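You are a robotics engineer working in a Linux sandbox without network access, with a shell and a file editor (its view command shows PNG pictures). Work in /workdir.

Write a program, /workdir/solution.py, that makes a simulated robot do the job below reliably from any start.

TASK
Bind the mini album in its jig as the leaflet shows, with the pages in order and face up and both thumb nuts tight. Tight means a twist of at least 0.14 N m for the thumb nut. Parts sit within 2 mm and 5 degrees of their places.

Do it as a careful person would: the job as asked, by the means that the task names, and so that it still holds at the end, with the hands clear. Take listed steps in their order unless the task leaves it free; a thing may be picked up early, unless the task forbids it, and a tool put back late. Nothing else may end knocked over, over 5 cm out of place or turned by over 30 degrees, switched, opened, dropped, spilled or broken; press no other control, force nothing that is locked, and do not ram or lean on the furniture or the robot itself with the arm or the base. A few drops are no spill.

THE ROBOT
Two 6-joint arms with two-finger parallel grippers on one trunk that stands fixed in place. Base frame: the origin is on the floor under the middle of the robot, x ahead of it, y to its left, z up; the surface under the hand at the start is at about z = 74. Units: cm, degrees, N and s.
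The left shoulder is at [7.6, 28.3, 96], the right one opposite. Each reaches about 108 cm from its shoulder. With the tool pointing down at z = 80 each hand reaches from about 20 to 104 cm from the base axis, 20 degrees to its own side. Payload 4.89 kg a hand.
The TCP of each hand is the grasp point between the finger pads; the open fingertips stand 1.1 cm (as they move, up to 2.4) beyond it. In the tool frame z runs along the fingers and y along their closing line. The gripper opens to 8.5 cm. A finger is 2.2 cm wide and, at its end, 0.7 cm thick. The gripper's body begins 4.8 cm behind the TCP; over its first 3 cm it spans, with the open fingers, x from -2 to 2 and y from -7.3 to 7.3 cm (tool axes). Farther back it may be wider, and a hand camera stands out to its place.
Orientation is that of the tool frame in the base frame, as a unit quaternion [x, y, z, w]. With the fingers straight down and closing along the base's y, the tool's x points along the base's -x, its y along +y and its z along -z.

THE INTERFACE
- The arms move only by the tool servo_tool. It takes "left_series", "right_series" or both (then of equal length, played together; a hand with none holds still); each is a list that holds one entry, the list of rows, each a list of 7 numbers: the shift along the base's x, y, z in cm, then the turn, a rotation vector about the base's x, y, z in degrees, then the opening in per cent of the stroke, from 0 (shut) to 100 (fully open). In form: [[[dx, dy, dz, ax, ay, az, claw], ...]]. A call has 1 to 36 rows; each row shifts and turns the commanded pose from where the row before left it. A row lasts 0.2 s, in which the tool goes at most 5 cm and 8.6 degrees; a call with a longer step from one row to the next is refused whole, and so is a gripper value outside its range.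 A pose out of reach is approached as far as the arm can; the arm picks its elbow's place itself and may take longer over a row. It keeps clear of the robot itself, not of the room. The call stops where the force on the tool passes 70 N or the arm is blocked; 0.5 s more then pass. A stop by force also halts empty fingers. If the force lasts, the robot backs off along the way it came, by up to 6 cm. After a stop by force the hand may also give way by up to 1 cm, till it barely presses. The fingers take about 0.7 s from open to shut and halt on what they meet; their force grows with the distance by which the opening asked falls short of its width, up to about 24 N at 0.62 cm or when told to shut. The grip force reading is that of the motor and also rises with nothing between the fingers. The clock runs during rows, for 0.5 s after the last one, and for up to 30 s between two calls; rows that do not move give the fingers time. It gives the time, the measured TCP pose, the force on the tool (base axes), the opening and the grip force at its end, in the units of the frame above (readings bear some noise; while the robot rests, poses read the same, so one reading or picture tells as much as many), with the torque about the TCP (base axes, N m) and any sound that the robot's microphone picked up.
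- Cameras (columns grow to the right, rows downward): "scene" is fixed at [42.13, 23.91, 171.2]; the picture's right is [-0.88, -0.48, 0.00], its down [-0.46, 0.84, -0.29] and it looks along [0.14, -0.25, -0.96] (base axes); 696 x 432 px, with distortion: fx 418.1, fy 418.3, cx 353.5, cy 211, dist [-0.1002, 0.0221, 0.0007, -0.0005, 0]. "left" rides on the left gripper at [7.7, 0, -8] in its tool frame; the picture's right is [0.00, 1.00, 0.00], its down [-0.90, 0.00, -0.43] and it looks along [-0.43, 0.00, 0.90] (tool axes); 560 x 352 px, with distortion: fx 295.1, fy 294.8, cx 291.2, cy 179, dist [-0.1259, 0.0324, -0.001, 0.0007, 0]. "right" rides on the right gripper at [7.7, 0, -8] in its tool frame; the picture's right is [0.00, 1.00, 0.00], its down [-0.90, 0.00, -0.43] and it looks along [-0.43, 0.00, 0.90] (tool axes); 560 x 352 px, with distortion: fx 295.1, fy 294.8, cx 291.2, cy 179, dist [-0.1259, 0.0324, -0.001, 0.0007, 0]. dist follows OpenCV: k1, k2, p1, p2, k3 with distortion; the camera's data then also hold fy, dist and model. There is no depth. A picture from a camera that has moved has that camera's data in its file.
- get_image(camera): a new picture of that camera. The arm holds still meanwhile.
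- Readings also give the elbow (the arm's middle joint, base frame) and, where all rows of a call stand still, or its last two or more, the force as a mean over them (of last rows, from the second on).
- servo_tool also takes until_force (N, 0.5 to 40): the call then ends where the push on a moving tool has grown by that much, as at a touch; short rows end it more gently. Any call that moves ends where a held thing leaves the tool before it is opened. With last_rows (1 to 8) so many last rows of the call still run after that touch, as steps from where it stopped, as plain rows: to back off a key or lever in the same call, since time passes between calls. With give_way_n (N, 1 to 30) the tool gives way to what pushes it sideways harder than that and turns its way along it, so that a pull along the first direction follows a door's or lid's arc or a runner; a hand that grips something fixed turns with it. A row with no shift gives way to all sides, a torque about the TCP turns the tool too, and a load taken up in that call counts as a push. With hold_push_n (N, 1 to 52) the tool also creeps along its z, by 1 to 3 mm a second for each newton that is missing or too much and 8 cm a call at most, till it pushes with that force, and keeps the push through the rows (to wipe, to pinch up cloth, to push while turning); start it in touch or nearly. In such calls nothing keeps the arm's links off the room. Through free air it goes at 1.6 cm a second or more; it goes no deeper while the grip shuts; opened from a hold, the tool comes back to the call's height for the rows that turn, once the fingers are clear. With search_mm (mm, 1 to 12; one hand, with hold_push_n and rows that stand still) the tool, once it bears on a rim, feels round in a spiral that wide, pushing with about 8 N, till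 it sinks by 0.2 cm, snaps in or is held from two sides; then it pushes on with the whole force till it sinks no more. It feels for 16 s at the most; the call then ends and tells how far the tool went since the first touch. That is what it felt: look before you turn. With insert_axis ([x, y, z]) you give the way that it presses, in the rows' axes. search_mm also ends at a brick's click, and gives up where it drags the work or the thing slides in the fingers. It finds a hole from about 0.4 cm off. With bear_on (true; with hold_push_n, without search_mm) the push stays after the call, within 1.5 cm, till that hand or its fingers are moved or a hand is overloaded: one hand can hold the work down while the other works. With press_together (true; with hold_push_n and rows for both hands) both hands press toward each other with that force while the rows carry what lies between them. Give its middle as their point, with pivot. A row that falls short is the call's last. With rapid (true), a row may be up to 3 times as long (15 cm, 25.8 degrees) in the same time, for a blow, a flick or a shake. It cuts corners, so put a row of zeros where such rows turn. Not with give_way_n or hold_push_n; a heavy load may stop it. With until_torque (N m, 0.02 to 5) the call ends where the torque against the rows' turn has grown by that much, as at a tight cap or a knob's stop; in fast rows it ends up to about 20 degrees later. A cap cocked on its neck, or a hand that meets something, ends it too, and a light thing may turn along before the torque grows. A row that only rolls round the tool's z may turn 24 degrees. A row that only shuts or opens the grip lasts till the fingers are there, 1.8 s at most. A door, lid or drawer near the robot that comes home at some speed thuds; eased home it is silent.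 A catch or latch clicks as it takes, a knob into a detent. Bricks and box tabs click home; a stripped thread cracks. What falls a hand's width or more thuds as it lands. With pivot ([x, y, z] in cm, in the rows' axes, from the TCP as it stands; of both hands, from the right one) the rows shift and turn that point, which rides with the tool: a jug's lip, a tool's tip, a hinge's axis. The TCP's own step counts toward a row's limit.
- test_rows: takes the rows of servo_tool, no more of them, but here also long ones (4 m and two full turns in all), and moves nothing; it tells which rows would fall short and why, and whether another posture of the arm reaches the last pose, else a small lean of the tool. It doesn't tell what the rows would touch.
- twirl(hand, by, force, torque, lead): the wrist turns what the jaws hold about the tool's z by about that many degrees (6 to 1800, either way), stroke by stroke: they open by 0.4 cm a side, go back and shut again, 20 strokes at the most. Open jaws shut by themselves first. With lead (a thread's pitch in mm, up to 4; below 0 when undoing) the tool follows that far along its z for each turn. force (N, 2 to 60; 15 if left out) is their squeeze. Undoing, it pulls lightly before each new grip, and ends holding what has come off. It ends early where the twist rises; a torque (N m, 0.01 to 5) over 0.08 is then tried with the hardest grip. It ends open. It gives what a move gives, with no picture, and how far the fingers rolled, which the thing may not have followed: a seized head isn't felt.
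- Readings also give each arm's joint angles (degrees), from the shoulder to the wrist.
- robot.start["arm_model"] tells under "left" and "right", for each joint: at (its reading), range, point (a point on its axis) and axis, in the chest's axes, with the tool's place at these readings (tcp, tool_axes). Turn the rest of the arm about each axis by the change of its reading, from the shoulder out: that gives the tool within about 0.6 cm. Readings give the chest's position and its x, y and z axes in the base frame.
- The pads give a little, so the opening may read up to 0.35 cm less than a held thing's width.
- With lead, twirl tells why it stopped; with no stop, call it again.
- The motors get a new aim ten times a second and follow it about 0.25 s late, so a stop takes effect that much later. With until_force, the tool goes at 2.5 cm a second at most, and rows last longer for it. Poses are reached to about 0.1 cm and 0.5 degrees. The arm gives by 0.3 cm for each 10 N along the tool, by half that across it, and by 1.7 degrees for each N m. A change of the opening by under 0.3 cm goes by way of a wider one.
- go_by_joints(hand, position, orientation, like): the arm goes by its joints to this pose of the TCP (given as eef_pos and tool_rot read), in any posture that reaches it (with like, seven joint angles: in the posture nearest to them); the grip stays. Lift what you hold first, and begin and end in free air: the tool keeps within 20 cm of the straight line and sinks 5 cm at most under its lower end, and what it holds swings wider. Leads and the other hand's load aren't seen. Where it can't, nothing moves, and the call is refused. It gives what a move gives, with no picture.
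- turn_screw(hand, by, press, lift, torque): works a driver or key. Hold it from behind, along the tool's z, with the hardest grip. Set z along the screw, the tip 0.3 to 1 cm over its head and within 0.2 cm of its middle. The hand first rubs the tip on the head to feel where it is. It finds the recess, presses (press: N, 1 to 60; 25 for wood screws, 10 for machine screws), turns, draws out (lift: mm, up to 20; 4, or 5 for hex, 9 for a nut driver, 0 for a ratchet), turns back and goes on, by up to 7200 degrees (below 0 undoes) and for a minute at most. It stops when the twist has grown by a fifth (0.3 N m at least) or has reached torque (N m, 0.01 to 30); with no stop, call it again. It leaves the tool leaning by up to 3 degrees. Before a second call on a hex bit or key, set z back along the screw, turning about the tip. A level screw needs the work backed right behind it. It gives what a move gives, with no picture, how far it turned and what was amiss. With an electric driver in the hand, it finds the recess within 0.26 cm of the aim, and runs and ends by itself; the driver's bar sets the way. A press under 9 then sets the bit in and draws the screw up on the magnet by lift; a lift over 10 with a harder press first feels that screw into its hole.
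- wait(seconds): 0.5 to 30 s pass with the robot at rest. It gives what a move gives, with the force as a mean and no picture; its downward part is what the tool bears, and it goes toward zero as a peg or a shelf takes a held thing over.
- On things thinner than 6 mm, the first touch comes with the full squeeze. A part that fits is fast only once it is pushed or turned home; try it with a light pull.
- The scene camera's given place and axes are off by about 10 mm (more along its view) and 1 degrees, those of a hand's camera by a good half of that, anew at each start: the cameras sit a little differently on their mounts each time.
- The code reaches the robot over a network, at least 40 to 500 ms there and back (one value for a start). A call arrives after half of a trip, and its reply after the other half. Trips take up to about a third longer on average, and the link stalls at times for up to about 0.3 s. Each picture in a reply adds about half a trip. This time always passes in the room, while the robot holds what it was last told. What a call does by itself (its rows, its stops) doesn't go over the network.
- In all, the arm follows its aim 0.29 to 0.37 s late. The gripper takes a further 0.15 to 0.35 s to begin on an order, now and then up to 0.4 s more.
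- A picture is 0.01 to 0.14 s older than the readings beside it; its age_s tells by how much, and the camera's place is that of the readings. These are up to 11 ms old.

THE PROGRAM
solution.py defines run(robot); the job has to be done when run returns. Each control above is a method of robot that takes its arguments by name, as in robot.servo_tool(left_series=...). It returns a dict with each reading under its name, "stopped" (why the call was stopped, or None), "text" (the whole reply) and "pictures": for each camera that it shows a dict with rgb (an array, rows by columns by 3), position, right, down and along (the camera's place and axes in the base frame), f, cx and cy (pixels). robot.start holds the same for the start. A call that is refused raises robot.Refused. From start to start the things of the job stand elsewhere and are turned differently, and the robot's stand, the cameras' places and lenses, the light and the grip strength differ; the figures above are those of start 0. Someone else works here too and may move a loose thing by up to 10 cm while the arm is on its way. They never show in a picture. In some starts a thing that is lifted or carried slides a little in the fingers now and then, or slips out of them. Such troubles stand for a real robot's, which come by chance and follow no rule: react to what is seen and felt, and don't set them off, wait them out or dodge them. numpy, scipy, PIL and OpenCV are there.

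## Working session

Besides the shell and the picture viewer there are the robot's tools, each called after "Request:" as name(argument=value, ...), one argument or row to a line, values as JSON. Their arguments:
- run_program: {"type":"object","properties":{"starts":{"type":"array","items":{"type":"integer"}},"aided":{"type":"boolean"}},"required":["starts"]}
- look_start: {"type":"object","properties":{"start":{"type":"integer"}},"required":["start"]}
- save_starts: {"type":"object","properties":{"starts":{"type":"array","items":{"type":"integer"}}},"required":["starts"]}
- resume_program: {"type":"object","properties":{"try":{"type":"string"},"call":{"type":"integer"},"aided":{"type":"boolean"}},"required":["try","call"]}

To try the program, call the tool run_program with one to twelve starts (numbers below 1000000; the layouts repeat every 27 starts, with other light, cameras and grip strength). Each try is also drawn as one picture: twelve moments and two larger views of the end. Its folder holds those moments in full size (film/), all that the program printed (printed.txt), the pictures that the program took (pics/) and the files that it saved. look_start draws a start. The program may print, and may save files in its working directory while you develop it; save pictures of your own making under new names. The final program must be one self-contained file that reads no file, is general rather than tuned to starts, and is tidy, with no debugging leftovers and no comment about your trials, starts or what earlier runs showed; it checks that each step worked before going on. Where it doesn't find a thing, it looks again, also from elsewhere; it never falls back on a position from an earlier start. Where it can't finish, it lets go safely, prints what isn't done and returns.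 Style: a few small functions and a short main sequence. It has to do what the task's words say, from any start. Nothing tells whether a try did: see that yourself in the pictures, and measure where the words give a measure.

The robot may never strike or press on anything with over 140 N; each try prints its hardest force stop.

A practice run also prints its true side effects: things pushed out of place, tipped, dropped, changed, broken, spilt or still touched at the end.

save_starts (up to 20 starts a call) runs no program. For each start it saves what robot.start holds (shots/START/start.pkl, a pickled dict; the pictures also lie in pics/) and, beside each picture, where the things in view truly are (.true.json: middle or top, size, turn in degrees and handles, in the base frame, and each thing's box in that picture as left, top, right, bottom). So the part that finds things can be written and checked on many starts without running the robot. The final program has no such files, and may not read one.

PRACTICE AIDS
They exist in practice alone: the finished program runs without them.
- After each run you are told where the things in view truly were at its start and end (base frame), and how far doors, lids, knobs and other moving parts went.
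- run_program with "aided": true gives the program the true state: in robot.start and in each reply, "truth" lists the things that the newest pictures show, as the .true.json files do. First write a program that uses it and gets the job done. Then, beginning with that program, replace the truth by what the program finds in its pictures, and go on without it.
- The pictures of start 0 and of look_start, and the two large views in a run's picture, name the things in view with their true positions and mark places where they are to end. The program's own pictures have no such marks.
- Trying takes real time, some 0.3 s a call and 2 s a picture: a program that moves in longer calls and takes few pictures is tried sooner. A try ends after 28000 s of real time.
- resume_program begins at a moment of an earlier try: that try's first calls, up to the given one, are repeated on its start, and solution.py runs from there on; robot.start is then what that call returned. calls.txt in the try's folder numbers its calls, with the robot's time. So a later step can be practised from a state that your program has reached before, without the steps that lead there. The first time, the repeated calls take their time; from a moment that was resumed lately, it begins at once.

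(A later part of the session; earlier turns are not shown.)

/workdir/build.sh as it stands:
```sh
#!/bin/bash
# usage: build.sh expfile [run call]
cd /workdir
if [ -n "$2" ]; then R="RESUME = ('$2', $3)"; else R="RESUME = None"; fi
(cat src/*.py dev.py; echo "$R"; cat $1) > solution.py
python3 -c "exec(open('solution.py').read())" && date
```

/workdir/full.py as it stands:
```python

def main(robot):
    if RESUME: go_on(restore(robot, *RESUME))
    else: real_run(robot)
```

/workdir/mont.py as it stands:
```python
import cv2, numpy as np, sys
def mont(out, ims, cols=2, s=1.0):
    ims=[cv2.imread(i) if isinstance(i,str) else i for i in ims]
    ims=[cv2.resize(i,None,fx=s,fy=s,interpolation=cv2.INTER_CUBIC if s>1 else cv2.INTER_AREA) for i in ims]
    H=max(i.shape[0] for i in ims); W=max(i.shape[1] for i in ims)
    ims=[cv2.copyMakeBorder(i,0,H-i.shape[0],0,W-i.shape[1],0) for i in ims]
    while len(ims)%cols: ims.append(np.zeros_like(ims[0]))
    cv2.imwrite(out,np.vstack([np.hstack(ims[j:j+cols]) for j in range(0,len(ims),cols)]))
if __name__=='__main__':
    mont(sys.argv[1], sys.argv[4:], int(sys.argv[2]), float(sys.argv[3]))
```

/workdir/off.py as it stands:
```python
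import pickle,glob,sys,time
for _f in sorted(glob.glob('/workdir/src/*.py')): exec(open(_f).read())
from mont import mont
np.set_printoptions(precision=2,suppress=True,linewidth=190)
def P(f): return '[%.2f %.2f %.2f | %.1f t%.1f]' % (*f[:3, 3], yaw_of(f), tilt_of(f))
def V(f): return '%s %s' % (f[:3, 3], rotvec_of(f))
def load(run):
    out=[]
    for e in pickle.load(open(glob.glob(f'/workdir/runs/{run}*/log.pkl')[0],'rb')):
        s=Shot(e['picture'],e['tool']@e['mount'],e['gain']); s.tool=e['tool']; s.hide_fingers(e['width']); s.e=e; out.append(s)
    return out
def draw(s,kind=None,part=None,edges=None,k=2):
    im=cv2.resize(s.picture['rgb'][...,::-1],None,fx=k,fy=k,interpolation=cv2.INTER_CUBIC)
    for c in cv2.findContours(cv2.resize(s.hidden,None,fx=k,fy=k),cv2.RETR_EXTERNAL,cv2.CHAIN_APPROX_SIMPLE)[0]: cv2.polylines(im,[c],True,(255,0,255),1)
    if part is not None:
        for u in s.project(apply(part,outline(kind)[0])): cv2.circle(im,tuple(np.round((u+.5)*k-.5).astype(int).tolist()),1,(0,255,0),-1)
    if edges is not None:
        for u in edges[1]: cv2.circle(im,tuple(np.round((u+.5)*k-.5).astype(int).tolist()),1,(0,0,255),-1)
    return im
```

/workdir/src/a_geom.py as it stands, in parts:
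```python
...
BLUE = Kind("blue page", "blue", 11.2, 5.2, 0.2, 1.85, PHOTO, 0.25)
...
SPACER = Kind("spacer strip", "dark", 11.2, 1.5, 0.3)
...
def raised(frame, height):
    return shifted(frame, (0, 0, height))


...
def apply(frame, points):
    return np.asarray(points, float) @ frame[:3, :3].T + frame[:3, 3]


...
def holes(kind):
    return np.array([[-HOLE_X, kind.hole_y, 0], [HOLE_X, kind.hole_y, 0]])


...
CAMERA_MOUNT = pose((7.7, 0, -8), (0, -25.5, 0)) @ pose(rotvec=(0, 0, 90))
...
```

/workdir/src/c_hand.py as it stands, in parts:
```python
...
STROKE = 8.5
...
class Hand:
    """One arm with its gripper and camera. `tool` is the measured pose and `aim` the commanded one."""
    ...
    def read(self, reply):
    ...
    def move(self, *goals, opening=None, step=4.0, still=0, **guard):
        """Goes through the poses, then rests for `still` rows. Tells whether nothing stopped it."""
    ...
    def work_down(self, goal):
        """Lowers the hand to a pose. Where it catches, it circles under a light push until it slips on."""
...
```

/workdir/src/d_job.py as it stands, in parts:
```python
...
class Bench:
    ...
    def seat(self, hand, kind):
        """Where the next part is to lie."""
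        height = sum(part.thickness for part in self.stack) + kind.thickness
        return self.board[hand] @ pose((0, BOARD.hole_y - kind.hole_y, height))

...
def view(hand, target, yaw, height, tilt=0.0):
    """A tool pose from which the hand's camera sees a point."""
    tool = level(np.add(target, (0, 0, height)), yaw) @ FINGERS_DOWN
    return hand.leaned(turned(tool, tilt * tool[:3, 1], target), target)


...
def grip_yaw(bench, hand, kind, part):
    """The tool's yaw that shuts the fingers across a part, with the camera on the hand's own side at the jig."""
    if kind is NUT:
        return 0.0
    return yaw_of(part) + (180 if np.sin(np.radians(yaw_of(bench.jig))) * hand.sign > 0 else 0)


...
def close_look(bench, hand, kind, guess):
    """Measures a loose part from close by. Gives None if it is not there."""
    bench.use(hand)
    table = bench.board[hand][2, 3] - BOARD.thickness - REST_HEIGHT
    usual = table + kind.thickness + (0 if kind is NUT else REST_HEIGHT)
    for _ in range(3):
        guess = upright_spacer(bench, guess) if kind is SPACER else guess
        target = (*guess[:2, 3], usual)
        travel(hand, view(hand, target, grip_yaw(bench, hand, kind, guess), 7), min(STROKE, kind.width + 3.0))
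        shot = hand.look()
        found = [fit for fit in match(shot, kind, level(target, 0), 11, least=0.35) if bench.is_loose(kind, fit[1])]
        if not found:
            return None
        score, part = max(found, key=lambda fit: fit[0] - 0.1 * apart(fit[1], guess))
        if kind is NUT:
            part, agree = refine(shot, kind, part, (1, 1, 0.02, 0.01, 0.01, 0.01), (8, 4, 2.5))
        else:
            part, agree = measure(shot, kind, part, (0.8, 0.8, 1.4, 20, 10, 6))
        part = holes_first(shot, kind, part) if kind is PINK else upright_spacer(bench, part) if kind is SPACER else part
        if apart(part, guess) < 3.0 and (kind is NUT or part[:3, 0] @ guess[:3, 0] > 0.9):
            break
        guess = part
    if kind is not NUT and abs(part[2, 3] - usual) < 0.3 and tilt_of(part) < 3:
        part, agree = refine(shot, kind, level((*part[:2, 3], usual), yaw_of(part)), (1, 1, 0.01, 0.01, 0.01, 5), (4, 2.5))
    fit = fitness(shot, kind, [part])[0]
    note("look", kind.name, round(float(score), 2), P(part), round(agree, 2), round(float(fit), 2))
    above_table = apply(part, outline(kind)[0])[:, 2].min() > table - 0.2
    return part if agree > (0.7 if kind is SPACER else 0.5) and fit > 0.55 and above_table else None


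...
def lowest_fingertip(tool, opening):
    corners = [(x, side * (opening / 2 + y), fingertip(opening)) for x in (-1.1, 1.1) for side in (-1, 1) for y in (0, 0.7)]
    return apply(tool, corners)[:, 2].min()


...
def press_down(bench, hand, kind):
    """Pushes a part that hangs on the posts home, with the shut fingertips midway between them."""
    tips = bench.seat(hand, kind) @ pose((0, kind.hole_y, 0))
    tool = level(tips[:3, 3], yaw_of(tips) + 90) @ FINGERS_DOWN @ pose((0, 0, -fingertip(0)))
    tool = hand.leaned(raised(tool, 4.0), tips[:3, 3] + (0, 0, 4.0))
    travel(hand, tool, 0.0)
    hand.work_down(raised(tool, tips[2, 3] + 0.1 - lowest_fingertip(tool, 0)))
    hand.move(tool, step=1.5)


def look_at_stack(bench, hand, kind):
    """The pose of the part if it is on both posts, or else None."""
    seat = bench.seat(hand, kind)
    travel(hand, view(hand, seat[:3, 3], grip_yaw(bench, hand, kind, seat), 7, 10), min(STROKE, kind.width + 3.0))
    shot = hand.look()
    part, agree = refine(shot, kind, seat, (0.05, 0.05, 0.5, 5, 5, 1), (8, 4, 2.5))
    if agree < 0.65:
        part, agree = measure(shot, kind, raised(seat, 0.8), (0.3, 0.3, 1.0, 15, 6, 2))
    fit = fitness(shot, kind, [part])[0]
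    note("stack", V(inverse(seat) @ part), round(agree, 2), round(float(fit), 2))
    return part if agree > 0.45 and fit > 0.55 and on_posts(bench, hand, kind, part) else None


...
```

```bash
cd /workdir && cat > t1.py <<'E'
from off import *
ims=[]
for run,kind in (('020_start1/',SPACER),('020_start8/',BLUE),('020_start24/',SPACER)):
    S=load(run[:-1]) if run!='020_start1/' else load('020_start1')
    S=[s for s in S if s.e['who']=='look_at_stack']
    print(run,[s.e['notes'][0] for s in S])
    for s in (S[-3],S[-1]):
        ims.append(draw(s,k=2)[60:560,130:1000])
cv2.imwrite('my/a.png',np.vstack([np.hstack(ims[i:i+2]) for i in (0,2,4)]))
E
python3 t1.py; grep -h mount runs/020*/printed.txt
```

```text
020_start1/ ['stack [0.11 0.07 0.01] [ 0.29 -0.17  0.02] 0.93 0.96', 'stack [-0.01  0.   -0.13] [ 2.61 -1.66 -0.73] 0.81 0.77', 'stack [-0.   -0.03  0.11] [-0.08  0.45 -0.05] 0.92 0.92', 'stack [ 0.06 -0.    0.39] [-0.58 -4.1   0.15] 0.66 0.82', 'stack [ 0.09 -0.    0.78] [-0.66 -7.42  0.17] 0.71 0.82', 'stack [0.11 0.01 0.96] [-0.63 -8.33  0.14] 0.77 0.78']
020_start8/ ['stack [-0.03 -0.02  0.12] [-0.69  0.72  0.14] 0.86 0.97', 'stack [ 0.05 -0.01 -0.07] [-0.68  1.47  0.1 ] 0.85 0.8', 'stack [0.03 0.09 0.11] [ 0.05 -0.13 -0.21] 0.95 0.94', 'stack [0.   0.01 0.04] [-4.07 -0.14  0.05] 0.83 0.82', 'stack [ 0.04 -0.02  0.36] [-0.13  2.96  0.39] 0.88 0.87', 'stack [0.01 0.01 0.41] [-0.09  3.45  0.37] 0.85 0.85', 'stack [-0.02  0.03  0.4 ] [0.07 3.35 0.46] 0.8 0.86']
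020_start24/ ['stack [ 0.05 -0.04  0.  ] [-1.09  0.68  0.01] 0.83 0.97', 'stack [ 0.03 -0.03 -0.2 ] [-1.39  2.3   0.38] 0.82 0.81', 'stack [0.   0.   0.08] [0.18 0.19 0.  ] 0.99 0.94', 'stack [-0.05 -0.    0.09] [-0.67  1.59 -0.68] 0.87 0.8', 'stack [ 0.01 -0.01  0.07] [ 0.1   0.4  -0.31] 0.92 0.88', 'stack [-0.    0.01  0.42] [-1.17 -3.85 -0.09] 0.78 0.88', 'stack [-0.02 -0.01  0.45] [ 0.77 -4.17 -0.12] 0.79 0.88', 'stack [-0.02  0.02  0.41] [-2.51 -3.98 -0.25] 0.79 0.88']
mount left [ 0.29 -0.2   0.2 ] [-0.18 -0.05  0.59] [81.08 2.99 75.48 | -89.9 t0.0] 0.09
mount right [-0.52  0.07 -1.22] [-0.58  0.43  0.49] [81.09 2.99 75.47 | -90.1 t0.0] 0.11
mount left [-0.5  -0.04  0.55] [-0.   -0.15  0.24] [81.12 2.99 75.50 | -90.0 t0.0] 0.11
mount right [-0.07 -0.32 -1.19] [-0.06  0.02 -0.31] [81.08 3.01 75.55 | -89.8 t0.0] 0.16
mount left [ 0.42 -0.14  0.27] [-0.25  0.18  0.07] [76.05 -2.01 75.49 | -90.2 t0.0] 0.12
mount right [ 0.33 -0.49  0.41] [-0.56 -0.49 -0.28] [76.06 -2.01 75.50 | -89.9 t0.0] 0.12
```

View /workdir/my/a.png

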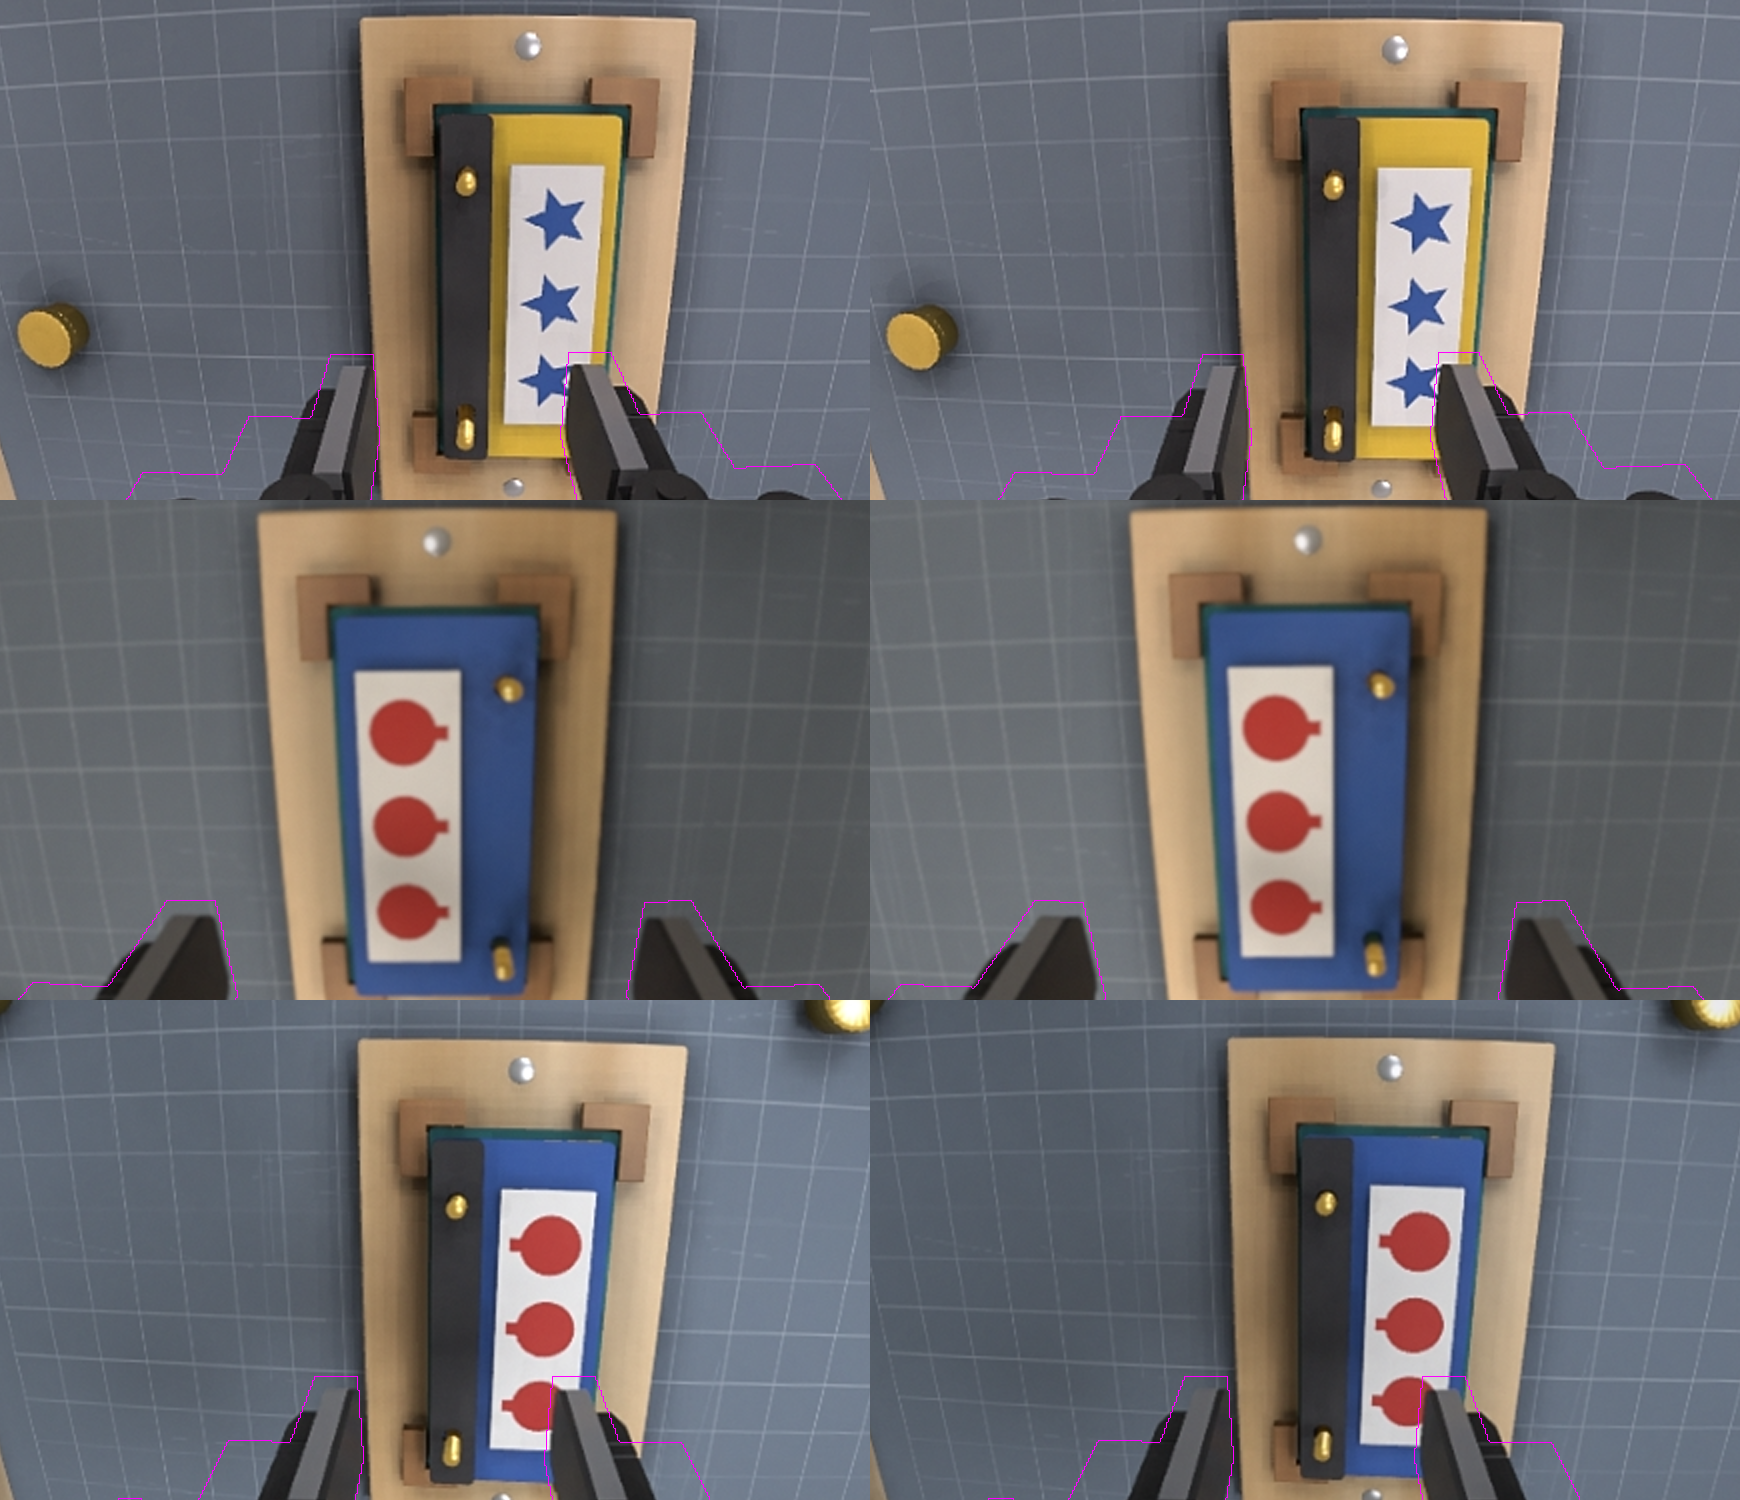

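```bash
cd /workdir && python3 - <<'E'
p='src/d_job.py'; s=open(p).read()
s=s.replace('''    """Pushes a part that hangs on the posts home, with the shut fingertips midway between them."""''','''    """Pushes a part that hangs on the posts home, with the shut fingertips midway between them.

    Tells whether they got down to the height of its seat."""''')
s=s.replace('''    hand.work_down(raised(tool, tips[2, 3] + 0.1 - lowest_fingertip(tool, 0)))
    hand.move(tool, step=1.5)
''','''    home = hand.work_down(raised(tool, tips[2, 3] + 0.1 - lowest_fingertip(tool, 0)))
    hand.move(tool, step=1.5)
    return home
''')
s=s.replace('''view(hand, seat[:3, 3], grip_yaw(bench, hand, kind, seat), 7, 10), min(STROKE, kind.width + 3.0))''','''view(hand, seat[:3, 3], 0, 8, 15), STROKE)''')
s=s.replace('''    for _ in range(3):
        part = look_at_stack(bench, hand, kind)
        if part is None:
            return False
        if apply(part, holes(kind))[:, 2].max() < bench.seat(hand, kind)[2, 3] + 0.38:
            return True
        press_down(bench, hand, kind)
''','''    pressed = False
    for _ in range(4):
        part = look_at_stack(bench, hand, kind)
        if part is None:
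            return False
        if pressed or apply(part, holes(kind))[:, 2].max() < bench.seat(hand, kind)[2, 3] + 0.38:
            return True
        pressed = press_down(bench, hand, kind)
''')
open(p,'w').write(s)
E
head -42 runs/020_start8/printed.txt | cut -c1-170; python3 - <<'E'
import sys; sys.path.insert(0,'/workdir')
from off import *
h=Hand.__new__(Hand); h.sign=1
t=view(h,np.array([76,0,76.]),0,8,15); print(P(t),(t@CAMERA_MOUNT)[:3,3],(t@CAMERA_MOUNT)[:3,2], lowest_fingertip(t,8.5))
E
./build.sh full.py
```

```text
mount left [ 0.42 -0.14  0.27] [-0.25  0.18  0.07] [76.05 -2.01 75.49 | -90.2 t0.0] 0.12
mount right [ 0.33 -0.49  0.41] [-0.56 -0.49 -0.28] [76.06 -2.01 75.50 | -89.9 t0.0] 0.12
red page [75.56 -21.76 75.40 | 100.0 t0.0]
spacer strip [95.06 -19.01 75.40 | 100.0 t0.0] [92.55 26.74 75.40 | 95.0 t0.0] [89.81 -19.76 75.40 | 100.0 t0.0]
yellow page [85.55 25.24 75.40 | -85.0 t0.0]
blue page [68.80 23.49 75.40 | -85.0 t0.0]
pink page [77.05 24.49 75.40 | 95.0 t0.0]
cover [81.31 -20.76 75.40 | -80.0 t0.0]
thumb nut [83.05 30.49 75.40 | 0.0 t0.0] [68.55 12.24 75.40 | 0.0 t0.0] [58.31 -12.26 75.40 | 0.0 t0.0]
MARK 43 add red page t=78 cpu=13
look red page 0.95 [72.39 -22.12 75.40 | -81.0 t0.0] 0.94 0.99
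lean 0 0
above [0.08 0.03 0.07] [ 72.47 -22.09  78.49] F [ 0.  -0.3  1. ] w 6.51 
grip [ 72.33 -22.28  76.87] F [-0.03  0.17  0.16] w 5.19 
carried [75.87 -2.43 81.17] F [0.4 0.6 0.3] w 5.19 
held [ 0.2  -0.15  0.06] [3.53 0.13 0.6 ] 0.74 [0.06 0.07 1.41] 5.19
gap 0.69 3.5 10.0
work_down 0.80 [76.28 -1.94 78.59] F [ 0.  -0.5  0.4] w 5.19 stopped in row 10 (right hand): the force on the tool changed by as much as was asked; the
work_down 0.03 [76.26 -1.97 77.82] F [ 0.6 -2.5  0.2] w 5.19 
stack [-0.03 -0.02  0.12] [-0.69  0.72  0.14] 0.86 0.97
MARK 67 add spacer strip t=124 cpu=14
look spacer strip 0.94 [94.94 -18.67 75.50 | -81.0 t0.0] 0.95 0.96
lean 2 0
above [ 0.02 -0.03 -0.05] [ 94.82 -18.72  78.84] F [0.8 0.7 0.4] w 2.8 
grip [ 94.84 -18.7   77.12] F [-0.22 -0.02  0.  ] w 1.54 
carried [77.94 -1.97 81.37] F [-0.6 -0.1  0.3] w 1.54 
held [-0.03 -0.07 -0.1 ] [-0.02  0.52  0.61] 0.84 [-0.05  0.02  1.72] 1.54
gap 0.83 2.0 10.5
work_down 0.73 [77.97 -1.95 79.28] F [-0.2  0.   0. ] w 1.48 stopped in row 9 (right hand): the force on the tool changed by as much as was asked; the 
work_down 0.12 [77.96 -2.13 78.67] F [ 0.5  1.  -0.2] w 1.48 
stack [ 0.05 -0.01 -0.07] [-0.68  1.47  0.1 ] 0.85 0.8
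MARK 87 add yellow page t=158 cpu=14
look yellow page 0.94 [85.36 25.42 75.40 | -83.5 t0.0] 0.94 0.94
lean 0 0
above [-0.01  0.12 -0.13] [85.35 25.54 78.29] F [-0.5 -0.8  0.7] w 6.53 
grip [85.47 25.43 76.71] F [-0.11  0.15 -0.03] w 5.2 
carried [75.85 -1.9  80.9 ] F [-0.7  0.  -0.8] w 5.2 
held [-0.14  0.09  0.04] [ 0.29 -0.4  -0.44] 0.92 [ 0.14 -0.02  1.27] 5.2
gap 0.64 0.5 9.2
work_down -0.04 [76.3  -2.19 78.06] F [-2.4  1.8  0.5] w 5.2 
stack [0.03 0.09 0.11] [ 0.05 -0.13 -0.21] 0.95 0.94
MARK 104 add spacer strip t=190 cpu=14
[78.07 0.00 83.73 | 180.0 t15.0] [72.7   0.   93.45] [ 0.18  0.   -0.98] 82.37983214570583
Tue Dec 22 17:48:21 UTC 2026
```

```bash
cd /workdir && sed -i 's/view(hand, seat\[:3, 3\], 0, 8, 15), STROKE/view(hand, seat[:3, 3], 0, 7, -15), STROKE/' src/d_job.py && ./build.sh full.py
```

```text
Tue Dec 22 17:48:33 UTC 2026
```

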